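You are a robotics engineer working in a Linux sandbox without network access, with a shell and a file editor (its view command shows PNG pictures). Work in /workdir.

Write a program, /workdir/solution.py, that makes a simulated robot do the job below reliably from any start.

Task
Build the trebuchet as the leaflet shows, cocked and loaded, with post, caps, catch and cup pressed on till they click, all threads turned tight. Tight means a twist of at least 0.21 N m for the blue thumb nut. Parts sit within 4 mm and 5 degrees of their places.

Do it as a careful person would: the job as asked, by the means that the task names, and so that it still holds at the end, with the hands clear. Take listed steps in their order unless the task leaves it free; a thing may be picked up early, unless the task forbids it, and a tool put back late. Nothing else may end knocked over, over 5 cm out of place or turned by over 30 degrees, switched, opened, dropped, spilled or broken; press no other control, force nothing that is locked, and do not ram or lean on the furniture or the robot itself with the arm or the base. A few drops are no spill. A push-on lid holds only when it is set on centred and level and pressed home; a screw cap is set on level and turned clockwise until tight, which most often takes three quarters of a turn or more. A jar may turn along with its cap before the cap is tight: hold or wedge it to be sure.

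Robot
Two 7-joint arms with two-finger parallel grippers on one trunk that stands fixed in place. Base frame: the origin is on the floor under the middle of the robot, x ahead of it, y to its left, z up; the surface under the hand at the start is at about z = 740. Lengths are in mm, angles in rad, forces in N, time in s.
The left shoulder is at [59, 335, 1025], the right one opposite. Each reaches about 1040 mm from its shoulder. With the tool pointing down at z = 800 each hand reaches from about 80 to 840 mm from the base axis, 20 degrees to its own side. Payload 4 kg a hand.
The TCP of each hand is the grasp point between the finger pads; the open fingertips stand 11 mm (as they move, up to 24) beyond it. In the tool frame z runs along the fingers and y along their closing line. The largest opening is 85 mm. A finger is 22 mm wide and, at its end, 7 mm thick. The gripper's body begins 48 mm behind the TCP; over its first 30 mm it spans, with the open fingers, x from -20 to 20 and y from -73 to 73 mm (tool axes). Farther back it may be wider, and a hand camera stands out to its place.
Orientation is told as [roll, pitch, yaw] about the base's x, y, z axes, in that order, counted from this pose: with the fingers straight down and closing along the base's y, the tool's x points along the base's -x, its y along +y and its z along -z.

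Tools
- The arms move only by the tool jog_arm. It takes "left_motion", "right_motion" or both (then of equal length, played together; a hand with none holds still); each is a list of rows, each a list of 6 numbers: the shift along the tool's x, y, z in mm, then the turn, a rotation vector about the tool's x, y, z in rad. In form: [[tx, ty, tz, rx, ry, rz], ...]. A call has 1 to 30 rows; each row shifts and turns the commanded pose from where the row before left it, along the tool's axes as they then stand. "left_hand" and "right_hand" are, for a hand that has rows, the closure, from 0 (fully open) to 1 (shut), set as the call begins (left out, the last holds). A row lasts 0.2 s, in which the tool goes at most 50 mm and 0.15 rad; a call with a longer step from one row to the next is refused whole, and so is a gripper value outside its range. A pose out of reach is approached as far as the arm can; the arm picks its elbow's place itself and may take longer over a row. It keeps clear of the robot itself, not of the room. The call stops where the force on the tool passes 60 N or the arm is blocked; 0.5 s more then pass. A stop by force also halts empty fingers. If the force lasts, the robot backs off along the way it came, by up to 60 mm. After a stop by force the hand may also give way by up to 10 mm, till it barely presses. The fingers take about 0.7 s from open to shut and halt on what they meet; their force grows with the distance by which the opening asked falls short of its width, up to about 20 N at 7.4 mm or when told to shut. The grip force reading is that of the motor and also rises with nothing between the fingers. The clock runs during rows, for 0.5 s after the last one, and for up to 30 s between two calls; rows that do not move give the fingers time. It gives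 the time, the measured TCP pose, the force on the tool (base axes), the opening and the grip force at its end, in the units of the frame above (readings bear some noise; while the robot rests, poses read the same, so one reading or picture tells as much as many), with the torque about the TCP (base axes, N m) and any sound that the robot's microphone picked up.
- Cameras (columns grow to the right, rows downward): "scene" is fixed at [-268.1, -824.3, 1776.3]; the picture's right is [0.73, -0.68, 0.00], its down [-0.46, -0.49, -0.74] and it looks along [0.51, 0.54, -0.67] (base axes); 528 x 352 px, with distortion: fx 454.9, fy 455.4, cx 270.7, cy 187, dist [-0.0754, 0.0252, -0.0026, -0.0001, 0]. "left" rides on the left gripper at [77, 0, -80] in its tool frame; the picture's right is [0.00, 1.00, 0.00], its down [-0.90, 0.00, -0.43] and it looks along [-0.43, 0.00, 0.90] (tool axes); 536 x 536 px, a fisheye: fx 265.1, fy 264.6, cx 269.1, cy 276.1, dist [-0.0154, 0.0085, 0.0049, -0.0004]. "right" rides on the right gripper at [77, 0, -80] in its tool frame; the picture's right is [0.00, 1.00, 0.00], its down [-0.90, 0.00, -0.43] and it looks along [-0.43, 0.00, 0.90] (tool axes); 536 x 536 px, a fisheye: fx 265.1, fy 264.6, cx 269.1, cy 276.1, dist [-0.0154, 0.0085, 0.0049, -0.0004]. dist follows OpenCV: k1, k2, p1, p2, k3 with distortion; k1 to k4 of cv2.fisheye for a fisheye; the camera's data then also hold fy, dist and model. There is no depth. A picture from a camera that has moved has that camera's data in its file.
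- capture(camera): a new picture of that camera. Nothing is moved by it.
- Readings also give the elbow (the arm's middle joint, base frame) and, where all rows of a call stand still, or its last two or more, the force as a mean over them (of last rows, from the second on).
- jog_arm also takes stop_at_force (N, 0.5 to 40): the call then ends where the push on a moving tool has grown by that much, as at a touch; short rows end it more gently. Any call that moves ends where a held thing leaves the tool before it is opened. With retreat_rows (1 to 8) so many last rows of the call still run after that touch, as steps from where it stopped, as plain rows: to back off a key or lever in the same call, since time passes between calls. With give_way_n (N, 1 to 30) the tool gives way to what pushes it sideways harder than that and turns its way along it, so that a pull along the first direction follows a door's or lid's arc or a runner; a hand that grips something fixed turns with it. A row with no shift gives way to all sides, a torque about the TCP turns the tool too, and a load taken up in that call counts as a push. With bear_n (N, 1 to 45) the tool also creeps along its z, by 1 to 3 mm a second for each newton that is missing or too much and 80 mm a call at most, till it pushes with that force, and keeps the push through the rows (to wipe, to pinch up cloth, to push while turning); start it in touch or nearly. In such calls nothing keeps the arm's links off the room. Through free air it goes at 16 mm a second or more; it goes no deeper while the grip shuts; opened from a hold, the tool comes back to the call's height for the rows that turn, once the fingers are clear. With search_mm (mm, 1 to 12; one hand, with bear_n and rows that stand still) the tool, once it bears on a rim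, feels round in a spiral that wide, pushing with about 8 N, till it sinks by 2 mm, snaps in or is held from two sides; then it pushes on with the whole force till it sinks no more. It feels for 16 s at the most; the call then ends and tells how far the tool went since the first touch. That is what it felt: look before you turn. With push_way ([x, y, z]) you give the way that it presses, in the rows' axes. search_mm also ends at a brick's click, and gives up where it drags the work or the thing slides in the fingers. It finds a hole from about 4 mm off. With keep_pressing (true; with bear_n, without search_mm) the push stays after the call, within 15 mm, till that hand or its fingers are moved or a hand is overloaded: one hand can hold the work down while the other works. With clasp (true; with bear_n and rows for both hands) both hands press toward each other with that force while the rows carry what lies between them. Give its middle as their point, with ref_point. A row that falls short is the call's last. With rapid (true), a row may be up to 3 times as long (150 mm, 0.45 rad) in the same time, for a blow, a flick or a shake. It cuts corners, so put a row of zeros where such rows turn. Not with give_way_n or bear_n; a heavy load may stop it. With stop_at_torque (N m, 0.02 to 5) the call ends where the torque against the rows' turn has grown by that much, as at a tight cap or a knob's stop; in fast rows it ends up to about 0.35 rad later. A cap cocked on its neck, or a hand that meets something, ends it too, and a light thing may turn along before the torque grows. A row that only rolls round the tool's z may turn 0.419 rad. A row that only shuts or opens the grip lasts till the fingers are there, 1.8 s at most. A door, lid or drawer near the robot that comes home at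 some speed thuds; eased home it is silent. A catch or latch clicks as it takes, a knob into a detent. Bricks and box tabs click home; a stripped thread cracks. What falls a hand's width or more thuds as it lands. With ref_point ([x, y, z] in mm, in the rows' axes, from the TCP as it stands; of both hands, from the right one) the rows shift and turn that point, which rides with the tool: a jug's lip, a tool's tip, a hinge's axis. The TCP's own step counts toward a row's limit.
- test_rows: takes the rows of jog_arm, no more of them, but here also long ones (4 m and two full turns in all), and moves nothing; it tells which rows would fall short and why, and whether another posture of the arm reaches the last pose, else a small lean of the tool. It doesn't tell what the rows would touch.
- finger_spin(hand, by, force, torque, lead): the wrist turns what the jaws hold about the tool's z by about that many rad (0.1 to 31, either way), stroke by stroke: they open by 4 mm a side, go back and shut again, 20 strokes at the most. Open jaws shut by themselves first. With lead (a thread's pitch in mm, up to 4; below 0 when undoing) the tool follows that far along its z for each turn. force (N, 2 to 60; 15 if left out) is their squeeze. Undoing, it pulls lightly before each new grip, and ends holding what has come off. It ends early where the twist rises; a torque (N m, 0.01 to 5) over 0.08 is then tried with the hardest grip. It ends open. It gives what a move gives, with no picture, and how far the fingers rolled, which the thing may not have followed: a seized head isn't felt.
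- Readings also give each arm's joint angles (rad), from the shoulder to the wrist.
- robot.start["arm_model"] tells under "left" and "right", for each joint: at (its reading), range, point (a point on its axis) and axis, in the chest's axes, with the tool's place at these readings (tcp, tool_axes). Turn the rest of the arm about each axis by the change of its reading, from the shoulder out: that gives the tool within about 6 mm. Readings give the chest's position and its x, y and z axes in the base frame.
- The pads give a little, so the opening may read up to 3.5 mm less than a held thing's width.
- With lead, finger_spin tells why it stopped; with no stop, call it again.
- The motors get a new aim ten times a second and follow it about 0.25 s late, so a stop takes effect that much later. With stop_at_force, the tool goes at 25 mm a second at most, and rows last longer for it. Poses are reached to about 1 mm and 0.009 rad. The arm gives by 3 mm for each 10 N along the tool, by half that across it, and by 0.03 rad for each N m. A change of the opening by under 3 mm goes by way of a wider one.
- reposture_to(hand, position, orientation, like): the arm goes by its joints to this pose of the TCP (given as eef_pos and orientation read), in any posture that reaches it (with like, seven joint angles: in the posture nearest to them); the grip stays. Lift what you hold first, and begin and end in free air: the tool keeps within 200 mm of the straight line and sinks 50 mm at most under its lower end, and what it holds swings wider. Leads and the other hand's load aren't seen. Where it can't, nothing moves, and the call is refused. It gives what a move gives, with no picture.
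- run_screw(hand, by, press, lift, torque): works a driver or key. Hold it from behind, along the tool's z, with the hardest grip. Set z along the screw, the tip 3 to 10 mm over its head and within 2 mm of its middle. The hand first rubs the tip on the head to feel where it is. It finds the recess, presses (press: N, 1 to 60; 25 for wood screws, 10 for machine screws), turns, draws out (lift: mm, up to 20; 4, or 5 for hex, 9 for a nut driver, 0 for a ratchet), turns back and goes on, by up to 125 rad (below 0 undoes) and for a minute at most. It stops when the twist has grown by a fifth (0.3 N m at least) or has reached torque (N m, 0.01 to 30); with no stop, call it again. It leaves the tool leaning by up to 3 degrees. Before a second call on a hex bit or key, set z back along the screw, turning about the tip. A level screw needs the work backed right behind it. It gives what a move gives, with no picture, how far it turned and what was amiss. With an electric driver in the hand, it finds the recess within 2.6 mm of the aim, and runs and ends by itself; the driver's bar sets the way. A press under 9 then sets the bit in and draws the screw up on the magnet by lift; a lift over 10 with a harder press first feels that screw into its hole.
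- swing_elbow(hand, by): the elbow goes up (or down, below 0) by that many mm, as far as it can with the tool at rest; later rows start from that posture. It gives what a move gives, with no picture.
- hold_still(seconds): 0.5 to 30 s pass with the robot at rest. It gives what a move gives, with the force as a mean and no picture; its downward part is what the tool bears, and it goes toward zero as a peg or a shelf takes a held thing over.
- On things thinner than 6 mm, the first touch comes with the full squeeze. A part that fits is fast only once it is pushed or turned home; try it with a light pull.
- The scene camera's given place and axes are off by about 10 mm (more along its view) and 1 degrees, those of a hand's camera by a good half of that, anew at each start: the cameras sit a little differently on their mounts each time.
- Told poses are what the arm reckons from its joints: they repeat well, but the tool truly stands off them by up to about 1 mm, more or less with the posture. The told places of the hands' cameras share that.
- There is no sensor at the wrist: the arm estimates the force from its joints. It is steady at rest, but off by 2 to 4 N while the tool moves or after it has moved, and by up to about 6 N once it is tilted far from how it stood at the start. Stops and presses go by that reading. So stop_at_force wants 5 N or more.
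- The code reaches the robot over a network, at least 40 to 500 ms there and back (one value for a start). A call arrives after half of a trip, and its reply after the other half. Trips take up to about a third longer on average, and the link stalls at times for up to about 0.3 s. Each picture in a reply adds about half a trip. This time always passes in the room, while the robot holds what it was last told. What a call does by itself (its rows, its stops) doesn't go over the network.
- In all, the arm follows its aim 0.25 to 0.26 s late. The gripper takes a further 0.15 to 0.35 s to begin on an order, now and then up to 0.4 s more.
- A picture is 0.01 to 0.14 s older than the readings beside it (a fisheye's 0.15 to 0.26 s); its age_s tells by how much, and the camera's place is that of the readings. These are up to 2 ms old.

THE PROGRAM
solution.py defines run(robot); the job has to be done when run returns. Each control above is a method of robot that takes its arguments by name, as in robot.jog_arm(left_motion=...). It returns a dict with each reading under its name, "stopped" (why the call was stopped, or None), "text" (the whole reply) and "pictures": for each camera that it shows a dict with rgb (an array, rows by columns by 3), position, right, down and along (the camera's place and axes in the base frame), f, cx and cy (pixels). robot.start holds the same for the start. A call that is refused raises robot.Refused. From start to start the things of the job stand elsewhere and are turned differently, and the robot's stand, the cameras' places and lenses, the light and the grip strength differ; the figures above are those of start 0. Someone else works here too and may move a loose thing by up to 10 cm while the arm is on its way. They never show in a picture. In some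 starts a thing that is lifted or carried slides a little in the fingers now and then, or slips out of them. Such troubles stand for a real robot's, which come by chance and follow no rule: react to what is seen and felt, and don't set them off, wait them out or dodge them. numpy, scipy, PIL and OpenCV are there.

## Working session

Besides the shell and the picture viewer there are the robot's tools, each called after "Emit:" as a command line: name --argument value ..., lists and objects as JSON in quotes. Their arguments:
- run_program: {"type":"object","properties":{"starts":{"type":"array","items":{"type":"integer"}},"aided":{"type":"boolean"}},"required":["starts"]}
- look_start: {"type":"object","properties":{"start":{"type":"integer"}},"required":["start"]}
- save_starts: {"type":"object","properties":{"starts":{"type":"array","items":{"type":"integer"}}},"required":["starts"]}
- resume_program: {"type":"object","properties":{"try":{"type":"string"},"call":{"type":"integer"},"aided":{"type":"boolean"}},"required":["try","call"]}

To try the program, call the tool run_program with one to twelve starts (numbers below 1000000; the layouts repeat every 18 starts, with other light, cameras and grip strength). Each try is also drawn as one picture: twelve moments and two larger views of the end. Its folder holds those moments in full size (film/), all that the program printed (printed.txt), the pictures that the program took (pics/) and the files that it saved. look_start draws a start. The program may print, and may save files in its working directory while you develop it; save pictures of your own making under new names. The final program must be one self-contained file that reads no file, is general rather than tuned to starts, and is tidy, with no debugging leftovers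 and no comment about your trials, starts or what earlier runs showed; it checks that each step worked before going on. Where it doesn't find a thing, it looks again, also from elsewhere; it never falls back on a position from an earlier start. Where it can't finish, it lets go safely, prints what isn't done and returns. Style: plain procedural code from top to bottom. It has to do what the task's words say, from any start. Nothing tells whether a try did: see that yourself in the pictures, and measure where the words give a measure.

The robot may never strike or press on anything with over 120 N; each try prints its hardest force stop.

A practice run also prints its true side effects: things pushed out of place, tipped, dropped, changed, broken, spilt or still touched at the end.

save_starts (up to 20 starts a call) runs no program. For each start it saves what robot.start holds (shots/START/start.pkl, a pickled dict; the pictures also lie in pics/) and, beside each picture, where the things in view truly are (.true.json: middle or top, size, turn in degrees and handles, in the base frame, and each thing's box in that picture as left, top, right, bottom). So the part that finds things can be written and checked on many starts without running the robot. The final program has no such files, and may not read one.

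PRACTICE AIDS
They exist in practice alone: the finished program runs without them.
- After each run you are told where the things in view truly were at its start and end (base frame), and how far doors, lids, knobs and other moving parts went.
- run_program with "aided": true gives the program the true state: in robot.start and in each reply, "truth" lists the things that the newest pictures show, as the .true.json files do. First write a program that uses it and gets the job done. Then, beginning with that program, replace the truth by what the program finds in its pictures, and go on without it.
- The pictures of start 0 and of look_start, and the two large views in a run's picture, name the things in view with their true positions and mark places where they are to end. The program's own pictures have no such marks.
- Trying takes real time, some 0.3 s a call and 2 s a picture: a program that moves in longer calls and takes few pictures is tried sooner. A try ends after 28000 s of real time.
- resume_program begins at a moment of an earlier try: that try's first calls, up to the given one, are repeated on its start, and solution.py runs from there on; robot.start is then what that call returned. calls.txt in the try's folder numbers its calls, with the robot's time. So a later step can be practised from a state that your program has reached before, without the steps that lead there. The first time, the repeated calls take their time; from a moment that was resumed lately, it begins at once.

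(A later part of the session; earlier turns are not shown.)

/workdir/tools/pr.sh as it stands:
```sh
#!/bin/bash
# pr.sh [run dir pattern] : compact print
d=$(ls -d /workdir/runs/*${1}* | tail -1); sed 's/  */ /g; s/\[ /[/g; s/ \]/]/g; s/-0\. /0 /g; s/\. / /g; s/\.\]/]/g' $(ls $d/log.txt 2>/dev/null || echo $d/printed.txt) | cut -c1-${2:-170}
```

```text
                                                           ~^^^^^^^^^^^^
  File "solution.py", line 1664, in _
    ok = g(job, part, plan); _log('  taken' if ok else '  NOT TAKEN', opening(job, plan['hand']), (inv(plan['grip']) @ part['grip'])[:3, 3] if ok else ''); return ok
  File "solution.py", line 1279, in take
    views = [look(job, hand)]
             ~~~~^^^^^^^^^^^
  File "solution.py", line 1644, in look
    pickle.dump(dict(pic=r['pictures'][hand], hand=hand, truth=_N['truth'], state=_state(job), call=_N['call'], r={k: v for k, v in job['reply'].items() if k not in ('pictures', 'truth', 'text')}), open(f"v{_N['look']:03d}.pkl", 'wb'))
                                                                                  ~~~~~~^^^^^
  File "solution.py", line 1628, in _state
    return dict(things=[{k: v for k, v in t.items()} for t in job['things']], built=[next(i for i, t in enumerate(job['things']) if t is b) for b in job['built']],
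                                                                                     ~~~~^^^^^^^^^^^^^^^^^^^^^^^^^^^^^^^^^^^^^^^^^^^^^^^^^^
StopIteration

real 1831 cpu 156 sim 1399.8 looks 125

start 58: the program ran to its end; ended at 644 s after 368 calls; force stops 0; side effects: none; picture: runs/031_start58/film.png
truly, at the start (base frame, mm): trebuchet base middle [519.0, -87.0, 759.0], turned -89.0 degrees; ballast block middle [398.0, -313.0, 755.0], turned 58.0 degrees; ballast block middle [427.0, -407.0, 755.0], turned -124.0 degrees; tower frame middle [593.0, 264.0, 830.0], turned -99.0 degrees; tower frame middle [662.0, 253.0, 830.0], turned -99.0 degrees; cross tie middle [465.0, 150.0, 744.0], turned -135.0 degrees; cross tie middle [416.0, 301.0, 744.0], turned -113.0 degrees; throwing arm middle [656.0, -78.0, 779.0], turned -90.0 degrees; counterweight disc middle [735.0, -436.0, 744.0], turned -140.0 degrees; counterweight disc middle [537.0, -528.0, 744.0], turned 53.0 degrees; counterweight disc middle [363.0, -235.0, 744.0], turned 37.0 degrees; contest ball middle [518.0, -359.0, 766.0], turned -137.0 degrees; bearing cap middle [399.0, -61.0, 747.0], turned 169.0 degrees; bearing cap middle [472.0, 412.0, 747.0], turned 130.0 degrees; catch post middle [420.0, 75.0, 817.0], turned 136.0 degrees; arm catch middle [390.0, -137.0, 754.0], turned -133.0 degrees
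truly, at the end (base frame, mm): trebuchet base middle [519.0, -87.0, 759.0], turned -89.0 degrees; ballast block middle [395.0, -315.0, 755.0], turned 61.0 degrees; ballast block middle [521.0, -233.0, 770.0], turned -89.0 degrees; tower frame middle [593.0, 264.0, 830.0], turned -99.0 degrees; tower frame middle [662.0, 253.0, 830.0], turned -99.0 degrees; cross tie middle [465.0, 150.0, 744.0], turned -135.0 degrees; cross tie middle [416.0, 301.0, 744.0], turned -113.0 degrees; throwing arm middle [656.0, -78.0, 779.0], turned -90.0 degrees; counterweight disc middle [735.0, -436.0, 744.0], turned -140.0 degrees; counterweight disc middle [537.0, -528.0, 744.0], turned 53.0 degrees; counterweight disc middle [363.0, -235.0, 744.0], turned 37.0 degrees; contest ball middle [518.0, -359.0, 766.0], turned -137.0 degrees; bearing cap middle [399.0, -61.0, 747.0], turned 169.0 degrees; bearing cap middle [472.0, 412.0, 747.0], turned 130.0 degrees; catch post middle [420.0, 75.0, 817.0], turned 136.0 degrees; arm catch middle [390.0, -137.0, 754.0], turned -133.0 degrees
DROPTEST block  FAILED 410
Traceback (most recent call last):
  File "solution.py", line 1700, in _
    try: g(robot)
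         ~^^^^^^^
  File "solution.py", line 1602, in run
    while done < len(STEPS) and build(job, STEPS[done]):
                                ~~~~~^^^^^^^^^^^^^^^^^^
  File "solution.py", line 1632, in <lambda>
    g = globals()[name]; globals()[name] = lambda *a, **k: f(g, *a, **k)
                                                           ~^^^^^^^^^^^^
  File "solution.py", line 1714, in _
    try: ok = not (_N.get('nodisc') and step[0] in ('disc', 'nut') or _N.get('nocup')) and g(job, step)
                                                                                           ~^^^^^^^^^^^
  File "solution.py", line 1584, in build
    if plan['hand'] and take(job, part, plan):
                        ~~~~^^^^^^^^^^^^^^^^^
  File "solution.py", line 1632, in <lambda>
    g = globals()[name]; globals()[name] = lambda *a, **k: f(g, *a, **k)
                                                           ~^^^^^^^^^^^^
  File "solution.py", line 1664, in _
    ok = g(job, part, plan); _log('  taken' if ok else '  NOT TAKEN', opening(job, plan['hand']), (inv(plan['grip']) @ part['grip'])[:3, 3] if ok else ''); return ok
  File "solution.py", line 1279, in take
    views = [look(job, hand)]
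             ~~~~^^^^^^^^^^^
  File "solution.py", line 1644, in look
    pickle.dump(dict(pic=r['pictures'][hand], hand=hand, truth=_N['truth'], state=_state(job), call=_N['call'], r={k: v for k, v in job['reply'].items() if k not in ('pictures', 'truth', 'text')}), open(f"v{_N['look']:03d}.pkl", 'wb'))
                                                                                  ~~~~~~^^^^^
  File "solution.py", line 1628, in _state
    return dict(things=[{k: v for k, v in t.items()} for t in job['things']], built=[next(i for i, t in enumerate(job['things']) if t is b) for b in job['built']],
                                                                                     ~~~~^^^^^^^^^^^^^^^^^^^^^^^^^^^^^^^^^^^^^^^^^^^^^^^^^^
StopIteration

real 1008 cpu 142 sim 644.1 looks 73

start 59: the program ran to its end; ended at 1012 s after 386 calls; force stops 0; side effects: none; picture: runs/031_start59/film.png
truly, at the start (base frame, mm): trebuchet base middle [592.0, -106.0, 759.0], turned -92.0 degrees; ballast block middle [547.0, -512.0, 755.0], turned -109.0 degrees; ballast block middle [476.0, -142.0, 755.0], turned -29.0 degrees; tower frame middle [658.0, 220.0, 830.0], turned -87.0 degrees; tower frame middle [728.0, 224.0, 830.0], turned -87.0 degrees; cross tie middle [556.0, 376.0, 744.0], turned -3.0 degrees; cross tie middle [519.0, 142.0, 744.0], turned -145.0 degrees; throwing arm middle [735.0, -113.0, 779.0], turned -92.0 degrees; counterweight disc middle [787.0, -506.0, 744.0], turned 150.0 degrees; counterweight disc middle [468.0, -489.0, 744.0], turned 77.0 degrees; counterweight disc middle [728.0, -331.0, 744.0], turned 108.0 degrees; contest ball middle [676.0, -470.0, 766.0], turned 147.0 degrees; bearing cap middle [440.0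, -3.0, 747.0], turned 73.0 degrees; bearing cap middle [805.0, 160.0, 747.0], turned -131.0 degrees; catch post middle [690.0, 248.0, 827.0], turned 35.0 degrees; arm catch middle [511.0, 207.0, 754.0], turned 115.0 degrees
truly, at the end (base frame, mm): trebuchet base middle [600.0, -135.0, 759.0], turned -92.0 degrees; ballast block middle [606.0, 12.0, 770.0], turned -92.0 degrees; ballast block middle [594.0, -282.0, 770.0], turned 88.0 degrees; tower frame middle [637.0, -86.0, 835.0], turned -92.0 degrees; tower frame middle [567.0, -84.0, 835.0], turned -92.0 degrees; cross tie middle [604.0, -34.0, 789.0], turned 178.0 degrees; cross tie middle [585.0, -13.0, 768.0], turned -7.0 degrees; throwing arm middle [735.0, -113.0, 779.0], turned -92.0 degrees; counterweight disc middle [787.0, -506.0, 744.0], turned 150.0 degrees; counterweight disc middle [468.0, -489.0, 744.0], turned 77.0 degrees; counterweight disc middle [728.0, -331.0, 744.0], turned 108.0 degrees; contest ball middle [676.0, -470.0, 766.0], turned 147.0 degrees; bearing cap middle [440.0, -3.0, 747.0], turned 73.0 degrees; bearing cap middle [805.0, 160.0, 747.0], turned -131.0 degrees; catch post middle [690.0, 248.0, 827.0], turned 35.0 degrees; arm catch middle [511.0, 207.0, 754.0], turned 115.0 degrees
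DROPTEST tie dropped ok 129
DROPTEST tie  FAILED 466
Traceback (most recent call last):
  File "solution.py", line 1700, in _
    try: g(robot)
         ~^^^^^^^
  File "solution.py", line 1602, in run
    while done < len(STEPS) and build(job, STEPS[done]):
                                ~~~~~^^^^^^^^^^^^^^^^^^
  File "solution.py", line 1632, in <lambda>
    g = globals()[name]; globals()[name] = lambda *a, **k: f(g, *a, **k)
                                                           ~^^^^^^^^^^^^
  File "solution.py", line 1714, in _
    try: ok = not (_N.get('nodisc') and step[0] in ('disc', 'nut') or _N.get('nocup')) and g(job, step)
                                                                                           ~^^^^^^^^^^^
  File "solution.py", line 1584, in build
    if plan['hand'] and take(job, part, plan):
                        ~~~~^^^^^^^^^^^^^^^^^
  File "solution.py", line 1632, in <lambda>
    g = globals()[name]; globals()[name] = lambda *a, **k: f(g, *a, **k)
                                                           ~^^^^^^^^^^^^
  File "solution.py", line 1664, in _
    ok = g(job, part, plan); _log('  taken' if ok else '  NOT TAKEN', opening(job, plan['hand']), (inv(plan['grip']) @ part['grip'])[:3, 3] if ok else ''); return ok
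  File "solution.py", line 1279, in take
    views = [look(job, hand)]
             ~~~~^^^^^^^^^^^
  File "solution.py", line 1644, in look
    pickle.dump(dict(pic=r['pictures'][hand], hand=hand, truth=_N['truth'], state=_state(job), call=_N['call'], r={k: v for k, v in job['reply'].items() if k not in ('pictures', 'truth', 'text')}), open(f"v{_N['look']:03d}.pkl", 'wb'))
                                                                                  ~~~~~~^^^^^
  File "solution.py", line 1628, in _state
    return dict(things=[{k: v for k, v in t.items()} for t in job['things']], built=[next(i for i, t in enumerate(job['things']) if t is b) for b in job['built']],
                                                                                     ~~~~^^^^^^^^^^^^^^^^^^^^^^^^^^^^^^^^^^^^^^^^^^^^^^^^^^
StopIteration

real 1598 cpu 333 sim 1011.6 looks 96

start 60: the program ran to its end; ended at 1531 s after 634 calls; force stops 0; side effects: none; picture: runs/031_start60/film.png
truly, at the start (base frame, mm): trebuchet base middle [645.0, 59.0, 759.0], turned -89.0 degrees; ballast block middle [625.0, -168.0, 755.0], turned 28.0 degrees; ballast block middle [545.0, -211.0, 755.0], turned -176.0 degrees; tower frame middle [708.0, 379.0, 830.0], turned -94.0 degrees; tower frame middle [778.0, 374.0, 830.0], turned -94.0 degrees; cross tie middle [511.0, 275.0, 744.0], turned -123.0 degrees; cross tie middle [510.0, -20.0, 744.0], turned 136.0 degrees; throwing arm middle [778.0, 74.0, 779.0], turned -91.0 degrees; counterweight disc middle [821.0, -139.0, 744.0], turned -45.0 degrees; counterweight disc middle [506.0, -113.0, 744.0], turned 131.0 degrees; counterweight disc middle [621.0, -308.0, 744.0], turned -37.0 degrees; contest ball middle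 [747.0, -184.0, 766.0], turned -79.0 degrees; bearing cap middle [697.0, 488.0, 747.0], turned 168.0 degrees; bearing cap middle [497.0, 466.0, 747.0], turned 167.0 degrees; catch post middle [537.0, 157.0, 817.0], turned -159.0 degrees; arm catch middle [597.0, 362.0, 754.0], turned 17.0 degrees
truly, at the end (base frame, mm): trebuchet base middle [645.0, 59.0, 759.0], turned -89.0 degrees; ballast block middle [643.0, 206.0, 770.0], turned 91.0 degrees; ballast block middle [648.0, -87.0, 770.0], turned -89.0 degrees; tower frame middle [609.0, 108.0, 835.0], turned -89.0 degrees; tower frame middle [679.0, 110.0, 835.0], turned -89.0 degrees; cross tie middle [645.0, 58.0, 789.0], turned 1.0 degrees; cross tie middle [643.0, 160.0, 789.0], turned -179.0 degrees; throwing arm middle [646.0, 44.0, 928.0], turned -89.0 degrees; counterweight disc middle [643.0, 174.0, 935.0], turned -46.0 degrees; counterweight disc middle [644.0, 174.0, 917.0], turned 12.0 degrees; counterweight disc middle [644.0, 174.0, 926.0], turned -51.0 degrees; contest ball middle [649.0, -91.0, 954.0], turned -34.0 degrees; bearing cap middle [608.0, 108.0, 913.0], turned -89.0 degrees; bearing cap middle [679.0, 110.0, 913.0], turned 91.0 degrees; catch post middle [647.0, -36.0, 832.0], turned 91.0 degrees; arm catch middle [647.0, -36.0, 914.0], turned -90.0 degrees
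DROPTEST arm dropped ok 310
DROPTEST cap dropped ok 98
DROPTEST nut dropped ok 394
The trebuchet is built.
real 2187 cpu 167 sim 1531.1 looks 130

start 62: the program ran to its end; ended at 882 s after 443 calls; force stops 0; side effects: none; picture: runs/031_start62/film.png
truly, at the start (base frame, mm): trebuchet base middle [571.0, 73.0, 759.0], turned -90.0 degrees; ballast block middle [725.0, -155.0, 755.0], turned -17.0 degrees; ballast block middle [379.0, -8.0, 755.0], turned -170.0 degrees; tower frame middle [607.0, 375.0, 830.0], turned -90.0 degrees; tower frame middle [677.0, 375.0, 830.0], turned -90.0 degrees; cross tie middle [539.0, 415.0, 744.0], turned -99.0 degrees; cross tie middle [430.0, 233.0, 744.0], turned 11.0 degrees; throwing arm middle [710.0, 40.0, 779.0], turned -87.0 degrees; counterweight disc middle [419.0, 70.0, 744.0], turned -111.0 degrees; counterweight disc middle [503.0, -161.0, 744.0], turned 8.0 degrees; counterweight disc middle [401.0, -373.0, 744.0], turned -141.0 degrees; contest ball middle [518.0, -379.0, 766.0], turned 163.0 degrees; bearing cap middle [663.0, 500.0, 747.0], turned -78.0 degrees; bearing cap middle [429.0, 137.0, 747.0], turned -87.0 degrees; catch post middle [429.0, 377.0, 817.0], turned -153.0 degrees; arm catch middle [410.0, 309.0, 754.0], turned -163.0 degrees
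truly, at the end (base frame, mm): trebuchet base middle [571.0, 73.0, 759.0], turned -90.0 degrees; ballast block middle [572.0, 220.0, 770.0], turned -91.0 degrees; ballast block middle [571.0, -74.0, 770.0], turned 89.0 degrees; tower frame middle [607.0, 123.0, 835.0], turned -90.0 degrees; tower frame middle [536.0, 123.0, 835.0], turned -90.0 degrees; cross tie middle [539.0, 415.0, 744.0], turned -99.0 degrees; cross tie middle [572.0, 174.0, 789.0], turned 0.0 degrees; throwing arm middle [710.0, 40.0, 779.0], turned -87.0 degrees; counterweight disc middle [419.0, 70.0, 744.0], turned -111.0 degrees; counterweight disc middle [503.0, -161.0, 744.0], turned 8.0 degrees; counterweight disc middle [401.0, -373.0, 744.0], turned -141.0 degrees; contest ball middle [518.0, -379.0, 766.0], turned 163.0 degrees; bearing cap middle [663.0, 500.0, 747.0], turned -78.0 degrees; bearing cap middle [429.0, 137.0, 747.0], turned -87.0 degrees; catch post middle [429.0, 377.0, 817.0], turned -153.0 degrees; arm catch middle [410.0, 309.0, 754.0], turned -163.0 degrees
DROPTEST block dropped ok 151
DROPTEST tie  FAILED 192
Traceback (most recent call last):
  File "solution.py", line 1700, in _
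    try: g(robot)
         ~^^^^^^^
  File "solution.py", line 1602, in run
    while done < len(STEPS) and build(job, STEPS[done]):
                                ~~~~~^^^^^^^^^^^^^^^^^^
  File "solution.py", line 1632, in <lambda>
    g = globals()[name]; globals()[name] = lambda *a, **k: f(g, *a, **k)
                                                           ~^^^^^^^^^^^^
  File "solution.py", line 1714, in _
    try: ok = not (_N.get('nodisc') and step[0] in ('disc', 'nut') or _N.get('nocup')) and g(job, step)
                                                                                           ~^^^^^^^^^^^
  File "solution.py", line 1591, in build
    seek(job, part, middle(part))
    ~~~~^^^^^^^^^^^^^^^^^^^^^^^^^
  File "solution.py", line 1632, in <lambda>
    g = globals()[name]; globals()[name] = lambda *a, **k: f(g, *a, **k)
                                                           ~^^^^^^^^^^^^
  File "solution.py", line 1693, in _
    r = g(*a)
  File "solution.py", line 1160, in seek
    views = look_round(job, 'left' if centre[1] > 0 else 'right', centre, 950)
  File "solution.py", line 1135, in look_round
    views.append(look(job, hand))
                 ~~~~^^^^^^^^^^^
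  File "solution.py", line 1644, in look
    pickle.dump(dict(pic=r['pictures'][hand], hand=hand, truth=_N['truth'], state=_state(job), call=_N['call'], r={k: v for k, v in job['reply'].items() if k not in ('pictures', 'truth', 'text')}), open(f"v{_N['look']:03d}.pkl", 'wb'))
                                                                                  ~~~~~~^^^^^
  File "solution.py", line 1628, in _state
    return dict(things=[{k: v for k, v in t.items()} for t in job['things']], built=[next(i for i, t in enumerate(job['things']) if t is b) for b in job['built']],
                                                                                     ~~~~^^^^^^^^^^^^^^^^^^^^^^^^^^^^^^^^^^^^^^^^^^^^^^^^^^
StopIteration

real 1322 cpu 184 sim 881.4 looks 91

start 63: the program ran to its end; ended at 1366 s after 698 calls; force stops 0; side effects: tb nut on the floor; picture: runs/031_start63/film.png
truly, at the start (base frame, mm): trebuchet base middle [507.0, -140.0, 759.0], turned -89.0 degrees; ballast block middle [455.0, -448.0, 755.0], turned 169.0 degrees; ballast block middle [393.0, -258.0, 755.0], turned 179.0 degrees; tower frame middle [561.0, 173.0, 830.0], turned -88.0 degrees; tower frame middle [631.0, 176.0, 830.0], turned -88.0 degrees; cross tie middle [466.0, 309.0, 744.0], turned -85.0 degrees; cross tie middle [359.0, 40.0, 744.0], turned -122.0 degrees; throwing arm middle [652.0, -103.0, 779.0], turned -90.0 degrees; counterweight disc middle [620.0, -302.0, 744.0], turned -80.0 degrees; counterweight disc middle [414.0, -380.0, 744.0], turned -170.0 degrees; counterweight disc middle [498.0, -539.0, 744.0], turned -33.0 degrees; contest ball middle [383.0, -128.0, 766.0], turned 86.0 degrees; bearing cap middle [429.0, 62.0, 747.0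], turned 167.0 degrees; bearing cap middle [730.0, 217.0, 747.0], turned 102.0 degrees; catch post middle [645.0, 303.0, 817.0], turned -121.0 degrees; arm catch middle [417.0, 140.0, 754.0], turned -148.0 degrees
truly, at the end (base frame, mm): trebuchet base middle [507.0, -140.0, 759.0], turned -89.0 degrees; ballast block middle [510.0, -287.0, 770.0], turned -90.0 degrees; ballast block middle [505.0, 6.0, 770.0], turned -89.0 degrees; tower frame middle [472.0, -91.0, 835.0], turned -89.0 degrees; tower frame middle [542.0, -90.0, 835.0], turned -89.0 degrees; cross tie middle [508.0, -141.0, 789.0], turned -179.0 degrees; cross tie middle [506.0, -40.0, 789.0], turned -179.0 degrees; throwing arm middle [507.0, -156.0, 928.0], turned -89.0 degrees; counterweight disc middle [504.0, -26.0, 926.0], turned 16.0 degrees; counterweight disc middle [504.0, -25.0, 935.0], turned 26.0 degrees; counterweight disc middle [504.0, -26.0, 917.0], turned 163.0 degrees; contest ball middle [383.0, -128.0, 766.0], turned 86.0 degrees; bearing cap middle [472.0, -91.0, 913.0], turned -89.0 degrees; bearing cap middle [542.0, -90.0, 913.0], turned 91.0 degrees; catch post middle [509.0, -235.0, 832.0], turned 91.0 degrees; arm catch middle [509.0, -235.0, 914.0], turned -90.0 degrees
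DROPTEST block dropped ok 95
DROPTEST block dropped ok 105
DROPTEST arm dropped ok 154
DROPTEST catch dropped ok 257
DROPTEST cap dropped ok 85
DROPTEST nut  FAILED 190
Traceback (most recent call last):
  File "solution.py", line 1700, in _
    try: g(robot)
         ~^^^^^^^
  File "solution.py", line 1602, in run
    while done < len(STEPS) and build(job, STEPS[done]):
                                ~~~~~^^^^^^^^^^^^^^^^^^
  File "solution.py", line 1632, in <lambda>
    g = globals()[name]; globals()[name] = lambda *a, **k: f(g, *a, **k)
                                                           ~^^^^^^^^^^^^
  File "solution.py", line 1714, in _
    try: ok = not (_N.get('nodisc') and step[0] in ('disc', 'nut') or _N.get('nocup')) and g(job, step)
                                                                                           ~^^^^^^^^^^^
  File "solution.py", line 1584, in build
    if plan['hand'] and take(job, part, plan):
                        ~~~~^^^^^^^^^^^^^^^^^
  File "solution.py", line 1632, in <lambda>
    g = globals()[name]; globals()[name] = lambda *a, **k: f(g, *a, **k)
                                                           ~^^^^^^^^^^^^
  File "solution.py", line 1664, in _
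    ok = g(job, part, plan); _log('  taken' if ok else '  NOT TAKEN', opening(job, plan['hand']), (inv(plan['grip']) @ part['grip'])[:3, 3] if ok else ''); return ok
  File "solution.py", line 1279, in take
    views = [look(job, hand)]
             ~~~~^^^^^^^^^^^
  File "solution.py", line 1644, in look
    pickle.dump(dict(pic=r['pictures'][hand], hand=hand, truth=_N['truth'], state=_state(job), call=_N['call'], r={k: v for k, v in job['reply'].items() if k not in ('pictures', 'truth', 'text')}), open(f"v{_N['look']:03d}.pkl", 'wb'))
                                                                                  ~~~~~~^^^^^
  File "solution.py", line 1628, in _state
    return dict(things=[{k: v for k, v in t.items()} for t in job['things']], built=[next(i for i, t in enumerate(job['things']) if t is b) for b in job['built']],
                                                                                     ~~~~^^^^^^^^^^^^^^^^^^^^^^^^^^^^^^^^^^^^^^^^^^^^^^^^^^
StopIteration

real 1814 cpu 170 sim 1365.7 looks 150

start 64: the program ran to its end; ended at 1476 s after 657 calls; force stops 0; side effects: none; picture: runs/031_start64/film.png
truly, at the start (base frame, mm): trebuchet base middle [566.0, -73.0, 759.0], turned -92.0 degrees; ballast block middle [769.0, -446.0, 755.0], turned -105.0 degrees; ballast block middle [525.0, -306.0, 755.0], turned -86.0 degrees; tower frame middle [588.0, 259.0, 830.0], turned -87.0 degrees; tower frame middle [658.0, 262.0, 830.0], turned -87.0 degrees; cross tie middle [496.0, 171.0, 744.0], turned 116.0 degrees; cross tie middle [428.0, 138.0, 744.0], turned -95.0 degrees; throwing arm middle [702.0, -53.0, 779.0], turned -90.0 degrees; counterweight disc middle [415.0, -68.0, 744.0], turned -61.0 degrees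; counterweight disc middle [486.0, -394.0, 744.0], turned -51.0 degrees; counterweight disc middle [710.0, -236.0, 744.0], turned -103.0 degrees; contest ball middle [634.0, -463.0, 766.0], turned -177.0 degrees; bearing cap middle [734.0, 359.0, 747.0], turned 122.0 degrees; bearing cap middle [521.0, 413.0, 747.0], turned -157.0 degrees; catch post middle [722.0, 181.0, 817.0], turned 27.0 degrees; arm catch middle [454.0, 2.0, 754.0], turned -28.0 degrees
truly, at the end (base frame, mm): trebuchet base middle [566.0, -73.0, 759.0], turned -92.0 degrees; ballast block middle [573.0, 74.0, 770.0], turned -92.0 degrees; ballast block middle [560.0, -219.0, 770.0], turned -92.0 degrees; tower frame middle [603.0, -24.0, 835.0], turned 88.0 degrees; tower frame middle [533.0, -22.0, 835.0], turned -92.0 degrees; cross tie middle [570.0, 28.0, 789.0], turned 177.0 degrees; cross tie middle [566.0, -74.0, 789.0], turned -2.0 degrees; throwing arm middle [565.0, -88.0, 928.0], turned -92.0 degrees; counterweight disc middle [570.0, 41.0, 917.0], turned 177.0 degrees; counterweight disc middle [570.0, 42.0, 926.0], turned 133.0 degrees; counterweight disc middle [570.0, 42.0, 935.0], turned -167.0 degrees; contest ball middle [559.0, -223.0, 954.0], turned -159.0 degrees; bearing cap middle [533.0, -22.0, 913.0], turned -93.0 degrees; bearing cap middle [603.0, -24.0, 913.0], turned -93.0 degrees; catch post middle [562.0, -168.0, 832.0], turned 88.0 degrees; arm catch middle [562.0, -168.0, 914.0], turned -92.0 degrees
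DROPTEST block dropped ok 110
DROPTEST tie dropped ok 89
DROPTEST cap dropped ok 124
DROPTEST nut dropped ok 325
DROPTEST ball dropped ok 107
The trebuchet is built.
real 2121 cpu 138 sim 1475.5 looks 129

start 66: the program ran to its end; ended at 1284 s after 547 calls; force stops 0; side effects: none; picture: runs/031_start66/film.png
truly, at the start (base frame, mm): trebuchet base middle [520.0, -41.0, 759.0], turned -91.0 degrees; ballast block middle [435.0, -426.0, 755.0], turned -84.0 degrees; ballast block middle [700.0, -390.0, 755.0], turned -150.0 degrees; tower frame middle [525.0, 323.0, 830.0], turned -91.0 degrees; tower frame middle [595.0, 322.0, 830.0], turned -91.0 degrees; cross tie middle [426.0, 293.0, 744.0], turned 38.0 degrees; cross tie middle [392.0, 205.0, 744.0], turned -136.0 degrees; throwing arm middle [656.0, -66.0, 779.0], turned -89.0 degrees; counterweight disc middle [523.0, -405.0, 744.0], turned 99.0 degrees; counterweight disc middle [587.0, -456.0, 744.0], turned 71.0 degrees; counterweight disc middle [456.0, -302.0, 744.0], turned -118.0 degrees; contest ball middle [396.0, -147.0, 766.0], turned -47.0 degrees; bearing cap middle [409.0, 125.0, 747.0], turned 119.0 degrees; bearing cap middle [732.0, 295.0, 747.0], turned 109.0 degrees; catch post middle [427.0, 356.0, 817.0], turned -118.0 degrees; arm catch middle [385.0, -26.0, 754.0], turned 148.0 degrees
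truly, at the end (base frame, mm): trebuchet base middle [528.0, 14.0, 759.0], turned -91.0 degrees; ballast block middle [531.0, 161.0, 770.0], turned -91.0 degrees; ballast block middle [526.0, -132.0, 770.0], turned -92.0 degrees; tower frame middle [564.0, 63.0, 835.0], turned -91.0 degrees; tower frame middle [494.0, 65.0, 835.0], turned -91.0 degrees; cross tie middle [528.0, 13.0, 789.0], turned 179.0 degrees; cross tie middle [530.0, 115.0, 789.0], turned -1.0 degrees; throwing arm middle [529.0, -1.0, 928.0], turned -91.0 degrees; counterweight disc middle [530.0, 128.0, 917.0], turned -6.0 degrees; counterweight disc middle [530.0, 129.0, 926.0], turned -96.0 degrees; counterweight disc middle [530.0, 129.0, 935.0], turned 74.0 degrees; contest ball middle [527.0, -136.0, 954.0], turned -138.0 degrees; bearing cap middle [494.0, 65.0, 913.0], turned -91.0 degrees; bearing cap middle [564.0, 63.0, 913.0], turned 89.0 degrees; catch post middle [527.0, -81.0, 832.0], turned -91.0 degrees; arm catch middle [527.0, -81.0, 914.0], turned 88.0 degrees
DROPTEST tie dropped ok 92
DROPTEST disc dropped ok 95
DROPTEST nut dropped ok 319
The trebuchet is built.
real 1954 cpu 136 sim 1283.8 looks 111

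start 70: the program ran to its end; ended at 1467 s after 687 calls; force stops 0; side effects: none; picture: runs/031_start70/film.png
truly, at the start (base frame, mm): trebuchet base middle [567.0, -43.0, 759.0], turned -92.0 degrees; ballast block middle [527.0, -349.0, 755.0], turned 14.0 degrees; ballast block middle [461.0, -397.0, 755.0], turned -59.0 degrees; tower frame middle [567.0, 281.0, 830.0], turned -69.0 degrees; tower frame middle [632.0, 306.0, 830.0], turned -69.0 degrees; cross tie middle [432.0, -32.0, 744.0], turned -47.0 degrees; cross tie middle [411.0, 98.0, 744.0], turned 45.0 degrees; throwing arm middle [702.0, -53.0, 779.0], turned -90.0 degrees; counterweight disc middle [524.0, -470.0, 744.0], turned -162.0 degrees; counterweight disc middle [797.0, -452.0, 744.0], turned 103.0 degrees; counterweight disc middle [413.0, -483.0, 744.0], turned -37.0 degrees; contest ball middle [415.0, -148.0, 766.0], turned 137.0 degrees; bearing cap middle [432.0, 246.0, 747.0], turned 106.0 degrees; bearing cap middle [806.0, 273.0, 747.0], turned -155.0 degrees; catch post middle [685.0, 134.0, 817.0], turned -6.0 degrees; arm catch middle [441.0, 402.0, 754.0], turned -30.0 degrees
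truly, at the end (base frame, mm): trebuchet base middle [567.0, -42.0, 759.0], turned -92.0 degrees; ballast block middle [572.0, 104.0, 770.0], turned 88.0 degrees; ballast block middle [561.0, -189.0, 770.0], turned 87.0 degrees; tower frame middle [604.0, 6.0, 835.0], turned -92.0 degrees; tower frame middle [534.0, 9.0, 835.0], turned -92.0 degrees; cross tie middle [571.0, 58.0, 789.0], turned -2.0 degrees; cross tie middle [566.0, -43.0, 789.0], turned 178.0 degrees; throwing arm middle [566.0, -58.0, 928.0], turned -92.0 degrees; counterweight disc middle [570.0, 71.0, 926.0], turned 153.0 degrees; counterweight disc middle [570.0, 72.0, 935.0], turned -137.0 degrees; counterweight disc middle [570.0, 72.0, 917.0], turned 157.0 degrees; contest ball middle [561.0, -193.0, 954.0], turned 179.0 degrees; bearing cap middle [604.0, 6.0, 913.0], turned -92.0 degrees; bearing cap middle [534.0, 9.0, 913.0], turned -92.0 degrees; catch post middle [563.0, -137.0, 832.0], turned 88.0 degrees; arm catch middle [563.0, -137.0, 914.0], turned 88.0 degrees
DROPTEST tie dropped ok 88
DROPTEST cap dropped ok 86
DROPTEST cap dropped ok 81
DROPTEST disc dropped ok 99
The trebuchet is built.
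real 2144 cpu 131 sim 1466.5 looks 133
```

```bash
cd /workdir; tools/pr.sh 031_start58 150 | awk 'NR>28' | head -75
```

```text
[116s c49 v14] BACK_OFF False
[116s c49 v14] NOT TAKEN 62.3 
[116s c49 v14] TAKE block right cost2.0 w50 tips[0 0 13.7] [398.6 -314 774.9] y59 t0.0 
[120s c51 v14] BACK_OFF False
[120s c51 v14] NOT TAKEN 62.3 
[120s c51 v14] TAKE block right cost2.1 w30 tips[0 0 11] [398.6 -314 774.8] y-31 t0.0 
[122s c53 v14] BACK_OFF False
[122s c53 v14] NOT TAKEN 42.4 
[135s c64 v17] judge block 3 10 q0.70 [398.5 -319.2 733] y58 t9.6 err[0.6 -3.8 -7.4]
[135s c64 v17] SEEK None
[135s c64 v17] TAKE block right cost2.1 w30 tips[0 0 11] [427.7 -408.1 774.8] y-33 t0.0 
[140s c66 v17] BACK_OFF False
[140s c66 v17] NOT TAKEN 42.0 
[140s c66 v17] TAKE block right cost2.1 w50 tips[0 0 13.7] [427.7 -408.1 774.9] y-123 t0.0 
[144s c69 v17] BACK_OFF False
[144s c69 v17] NOT TAKEN 61.9 
[144s c69 v17] TAKE block right cost2.2 w30 tips[0 0 11] [427.7 -408.1 774.8] y147 t0.0 
[149s c72 v18] judge block 1 1 q0.91 [427.2 -405.9 740] y56 t0.0 err[0.2 1.1 -0.1]
[153s c74 v18] down free [0.7 0 -0.5] r0.2 F [-0.9 0.7 1.8]
[160s c79 v19] taken 30.0 [-0.6 0 0.2]
[163s c80 v19] PUT False
[167s c83 v20] inhand s0.92 [-0.1 1 0.3] [-0.2 0 -0.7] err[1 0.9 0.1]
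[171s c85 v20] down TOUCH [0.9 -0.1 -0.3] r0.2 F [-1.6 0.2 -1.3]
[190s c100 v23] judge base 3 10 q0.84 [518.7 -86.4 740] y-89 t0.0 err[-0.3 0.6 2.1]
[190s c100 v23] SEEK_BASE None
[190s c100 v23] TAKE block right cost2.5 w30 tips[0 0 11] [427.3 -405.9 774.7] y146 t0.0 
[197s c103 v24] judge block 1 1 q0.88 [427.7 -406.3 740] y55 t0.0 err[0.7 0.7 -0.1]
[202s c105 v24] down free [0.3 0.6 -0.2] r0.1 F [0.2 0.9 2.7]
[208s c110 v25] taken 30.0 [-0.1 0 -0.3]
[212s c113 v26] inhand s0.81 [-0.1 0.9 0.4] [0.2 -0.2 0.3] err[0 0.8 -0.7]
[216s c115 v26] down TOUCH [0.8 0 6.5] r0.4 F [-0.2 -0.4 -2.7]
[218s c116 v26] press 8 {} [-0.3 -0.1 -7] F [-1.5 -1.3 0.8]
[223s c121 v27] judge block 1 1 q0.97 [520.9 -232.5 755.2] y91 t0.2 err[0 0.5 0]
[223s c121 v27] IS_SEATED True
[223s c121 v27] TAKE block right cost2.0 w30 tips[0 0 16.3] [398.8 -313 769.6] y149 t9.6 
[228s c124 v28] judge block 1 1 q0.68 [400.5 -314.3 762.1] y57 t5.2 err[1.7 -2.3 -7.7]
[232s c126 v28] down free [-0.5 0 0.2] r0.5 F [-0.3 0.4 2.8]
[238s c131 v29] taken 30.0 [0.6 0 -0.2]
[241s c132 v29] PUT False
[245s c135 v30] inhand s0.82 [3.4 0.6 -7.7] [-0.5 -1.2 -0] err[0.2 0.9 -0.4] tilt4
[249s c137 v30] down TOUCH [0.1 0.7 8.3] r0.2 F [-0.6 0.3 -0.5]
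[250s c138 v30] press 8 {} [0.1 0.1 -0.1] F [-1 0.2 4.6]
[253s c141 v31] inhand s0.57 [0.7 0 -2.7] [0.3 0 0.2] err[1.9 -1.7 -5.2] tilt5
[257s c143 v31] down TOUCH [-0.1 0.1 2.8] r0.3 F [-1 0.1 -0.6]
[259s c144 v31] press 8 {} [0 0 -0.1] F [-1 0.4 5.1]
[277s c159 v34] judge base 3 10 q0.81 [518.6 -86 740] y-89 t0.0 err[-0.4 1 2.1]
[277s c159 v34] SEEK_BASE None
[277s c159 v34] TAKE block right cost2.6 w30 tips[0 0 15] [406.4 -317.1 773.1] y146 t17.0 
[285s c162 v35] judge block 1 1 q0.98 [398.3 -313.3 765] y58 t3.2 err[-0.3 -0.9 -4.8]
[289s c164 v35] down free [-0.7 0.2 -0.4] r0.4 F [0.2 0.6 0.8]
[296s c169 v36] taken 30.0 [0.4 0 0.4]
[300s c170 v36] PUT False
[306s c173 v37] inhand s0.91 [1.8 0.7 -4.3] [-0.2 -0.5 0] err[0.9 0.3 -0.3] tilt3
[310s c175 v37] down TOUCH [-0.1 0.5 4.8] r0.1 F [0.8 0 -2.6]
[311s c176 v37] press 8 {} [0.7 -0.3 -0.2] F [-1.9 0.2 5.3]
[314s c179 v38] inhand s0.88 [1.8 0.4 -4.2] [-1 -0.5 -0.2] err[0.9 1 -1.2] tilt3
[317s c181 v38] down TOUCH [0 -0.8 4.7] r0.3 F [-0.6 0.5 -1.8]
[319s c182 v38] press 8 {} [0.5 0.1 0.2] F [-1.7 0 3.4]
[322s c185 v39] inhand s0.87 [2.8 0.2 -1.7] [-1.2 -10.2 -0.5] err[1.4 -0.8 -4] tilt4
[325s c187 v39] down TOUCH [0.1 0.4 5.7] r0.4 F [1 0.5 -1.8]
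[327s c188 v39] press 8 {} [0 -0.1 0] F [-0.4 0.2 4.2]
[330s c191 v40] inhand s0.69 [-0.2 0 0.5] [-1.2 -0.3 0.4] err[-0.1 0.2 -5.3] tilt11
[334s c193 v40] down TOUCH [-0.3 -0.4 -0.2] r0.3 F [0.2 0.8 -1.1]
[351s c208 v43] judge base 3 10 q0.49 [518.4 -69.7 740] y-89 t0.0 err[-0.6 17.3 2.1]
[351s c208 v43] base NOFIT err[-0.4 1.1 2.1]
[351s c208 v43] base NOFIT err[-0.4 1.1 2.1]
[351s c208 v43] base NOFIT err[-0.4 1.1 2.1]
[351s c208 v43] SEEK_BASE None
[351s c208 v43] TAKE block right cost2.9 w50 tips[0 0 15] [395.9 -318 771.4] y-122 t12.0 
[359s c211 v43] BACK_OFF False
[359s c211 v43] NOT TAKEN 61.9 
[359s c211 v43] TAKE block right cost3.4 w30 tips[0 0 12.3] [398.9 -313.2 771.9] y148 t3.4 
[365s c214 v44] judge block 1 1 q0.71 [398.2 -314.4 737] y58 t1.3 err[1.1 0.3 -3.2]
[370s c216 v44] down free [0.1 0.1 0.4] r0.4 F [0.4 0 3.1]
[376s c221 v45] taken 30.0 [-0.8 0 1.3]
```

```bash
cd /workdir; tools/pr.sh 031_start62 150 | grep -n "" | awk '/TAKE tie/{f=1} f' | head -70
```

```text
119:[572s c292 v68] TAKE tie left cost2.9 w14.0 tips[0 0 1.9] [429.4 233.6 766.4] y11 t0.0 
120:[579s c295 v68] BACK_OFF False
121:[579s c295 v68] NOT TAKEN 25.9 
122:[579s c295 v68] TAKE tie left cost2.9 w14.0 tips[0 0 1.9] [429.4 233.6 766.4] y-169 t0.0 
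123:[584s c298 v69] judge tie 1 1 q0.88 [429.1 232.6 740] y12 t0.0 err[-0.9 -0.4 0.6]
124:[590s c300 v69] down free [0.5 -0.5 0] r0.4 F [2.4 1.7 2.1]
125:[597s c305 v70] taken 13.9 [-0.3 0 -0.1]
126:[601s c307 v70] PUT False
127:[606s c310 v71] inhand s0.66 [-0.1 -0.1 -0.6] [0.3 0.2 0.2] err[-1 -0.8 1]
128:[610s c312 v71] down TOUCH [0 -0.9 0.7] r0.2 F [0.9 0.4 0.6]
129:[630s c327 v74] judge base 3 10 q0.45 [570.2 72 740] y-90 t0.0 err[-0.8 -1 2.1]
130:[630s c327 v74] SEEK_BASE None
131:[630s c327 v74] TAKE tie left cost3.8 w14.0 tips[0 0 0.6] [429.2 232.5 765.8] y-168 t0.0 
132:[642s c330 v75] judge tie 1 1 q0.98 [429.2 231.6 740.7] y12 t0.0 err[-0.8 -0.4 1.3]
133:[647s c332 v75] down free [0 0.2 -0.3] r0.4 F [1.7 1.3 0.8]
134:[654s c337 v76] taken 13.9 [-0.2 0 0.2]
135:[661s c340 v77] inhand s0.62 [0.2 0.2 0.1] [1 0.1 -0.4] err[-1.2 -1.3 1]
136:[666s c342 v77] down free [0.3 -0.1 0.7] r0.4 F [-0.9 0.8 4.5]
137:[673s c347 v78] judge tie 1 1 q0.76 [571.1 172.6 785] y-1 t0.1 err[-0.9 -1.4 0.6]
138:[673s c347 v78] IS_SEATED True
139:[673s c347 v78] TAKE tie left cost4.5 w14.0 tips[0 0 1.9] [539.5 414 766.4] y-100 t0.0 
140:[682s c350 v78] BACK_OFF False
141:[682s c350 v78] NOT TAKEN 25.9 
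142:[682s c350 v78] TAKE tie left cost4.5 w14.0 tips[0 0 1.9] [539.5 414 766.4] y80 t0.0 
143:[687s c353 v78] BACK_OFF False
144:[687s c353 v78] NOT TAKEN 25.9 
145:[687s c353 v78] TAKE tie left cost6.0 w14.0 tips[0 0 1.9] [539.5 414 766.4] y80 t0.0 
146:[695s c356 v78] BACK_OFF False
147:[695s c356 v78] NOT TAKEN 25.9 
148:[711s c368 v81] judge tie 3 10 q0.97 [540.4 415.1 735.5] y81 t6.6 err[0.9 -0.1 -3.9]
149:[711s c368 v81] SEEK None
150:[711s c368 v81] TAKE tie left cost9.2 w14.0 tips[0 0 7.6] [538.3 413.5 767.5] y-99 t3.5 
151:[721s c370 v81] BACK_OFF False
152:[721s c370 v81] NOT TAKEN 26.4 
153:[721s c370 v81] TAKE tie left cost10.7 w14.0 tips[0 0 7.6] [538.3 413.5 767.5] y81 t3.5 
154:[731s c373 v81] BACK_OFF False
155:[731s c373 v81] NOT TAKEN 26.4 
156:[731s c373 v81] TAKE tie left cost10.7 w14.0 tips[0 0 7.6] [538.3 413.5 767.5] y-99 t3.5 
157:[739s c375 v81] BACK_OFF False
158:[739s c375 v81] NOT TAKEN 26.4 
159:[754s c387 v84] judge tie 3 10 q0.95 [539.6 414.5 737.6] y81 t5.3 err[0.2 -0.6 -1.8]
160:[754s c387 v84] SEEK None
161:[754s c387 v84] TAKE tie left cost10.4 w14.0 tips[0 0 7.6] [536.7 414.1 769.6] y-99 t5.3 
162:[766s c389 v84] BACK_OFF False
163:[766s c389 v84] NOT TAKEN 26.4 
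164:[766s c389 v84] TAKE tie left cost10.4 w14.0 tips[0 0 7.6] [536.7 414.1 769.6] y81 t5.3 
165:[777s c392 v84] BACK_OFF False
166:[777s c392 v84] NOT TAKEN 26.4 
167:[777s c392 v84] TAKE tie left cost11.9 w14.0 tips[0 0 7.6] [536.7 414.1 769.6] y81 t5.3 
168:[787s c395 v84] BACK_OFF False
169:[787s c395 v84] NOT TAKEN 26.4 
170:[802s c407 v87] judge tie 3 10 q0.96 [540.1 415 736] y81 t6.5 err[0.6 -0.2 -3.4]
171:[802s c407 v87] SEEK None
172:[802s c407 v87] TAKE tie left cost12.1 w14.0 tips[0 0 7.6] [536.7 413.8 767.9] y-99 t6.5 
173:[813s c409 v87] BACK_OFF False
174:[813s c409 v87] NOT TAKEN 25.7 
175:[813s c409 v87] TAKE tie left cost13.6 w14.0 tips[0 0 7.6] [536.7 413.8 767.9] y-99 t6.5 
176:[822s c411 v87] BACK_OFF False
177:[822s c411 v87] NOT TAKEN 25.7 
178:[822s c411 v87] TAKE tie left cost13.6 w14.0 tips[0 0 7.6] [536.7 413.8 767.9] y81 t6.5 
179:[832s c414 v87] BACK_OFF False
180:[832s c414 v87] NOT TAKEN 25.7 
181:[847s c426 v90] judge tie 3 10 q0.97 [540.4 415.3 735.4] y81 t7.3 err[0.8 0.1 -4.1]
182:[847s c426 v90] SEEK None
183:[847s c426 v90] TAKE tie left cost14.8 w14.0 tips[-24.8 0 1.7] [542.7 444.3 768.4] y-100 t11.2 RELAY [420 -40 749.2] y180 t0.0
184:[856s c428 v90] BACK_OFF False
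185:[856s c428 v90] NOT TAKEN 26.4 
186:[856s c428 v90] TAKE tie left cost14.8 w14.0 tips[-24.8 0 7.5] [542.7 444.3 768.4] y80 t11.2 RELAY [420 -40 740] y180 t0.0
187:[866s c431 v90] BACK_OFF False
188:[866s c431 v90] NOT TAKEN 26.4 
```

```bash
cd /workdir; ls runs/031_start62 | grep -v "^v" ; sed -n 345,358p runs/031_start62/calls.txt | cut -c1-420; echo; sed -n 44,55p runs/031_start58/calls.txt | cut -c1-400; grep -c BACK_OFF runs/031*/log.txt runs/030*/log.txt
```

```text
calls.txt
film
film.png
log.txt
ls.pkl
pics
printed.txt
rs.pkl
solution.py
345 671.7 s jog_arm
346 673.0 s hold_still
347 673.3 s capture
348 676.7 s jog_arm
349 680.4 s jog_arm
350 682.0 s jog_arm
351 684.4 s jog_arm
352 685.5 s jog_arm
353 687.2 s jog_arm
354 692.5 s jog_arm
355 693.5 s jog_arm
356 695.2 s jog_arm
357 696.2 s jog_arm
358 697.3 s jog_arm

44 104.8 s jog_arm
45 105.9 s hold_still
46 106.1 s capture
47 112.1 s jog_arm
48 115.2 s jog_arm
49 116.5 s jog_arm
50 118.3 s jog_arm
51 119.5 s jog_arm
52 121.5 s jog_arm
53 122.5 s jog_arm
54 123.4 s jog_arm
55 124.2 s jog_arm
runs/031_start54/log.txt:0
runs/031_start55/log.txt:0
runs/031_start56/log.txt:0
runs/031_start57/log.txt:1
runs/031_start58/log.txt:13
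runs/031_start59/log.txt:0
runs/031_start60/log.txt:0
runs/031_start62/log.txt:28
runs/031_start63/log.txt:1
runs/031_start64/log.txt:0
runs/031_start66/log.txt:0
runs/031_start70/log.txt:0
runs/030_start36/log.txt:0
runs/030_start37/log.txt:0
runs/030_start41/log.txt:1
runs/030_start42/log.txt:0
runs/030_start44/log.txt:0
runs/030_start45/log.txt:1
runs/030_start47/log.txt:1
runs/030_start48/log.txt:0
runs/030_start50/log.txt:1
runs/030_start51/log.txt:0
runs/030_start52/log.txt:0
runs/030_start53/log.txt:0
```

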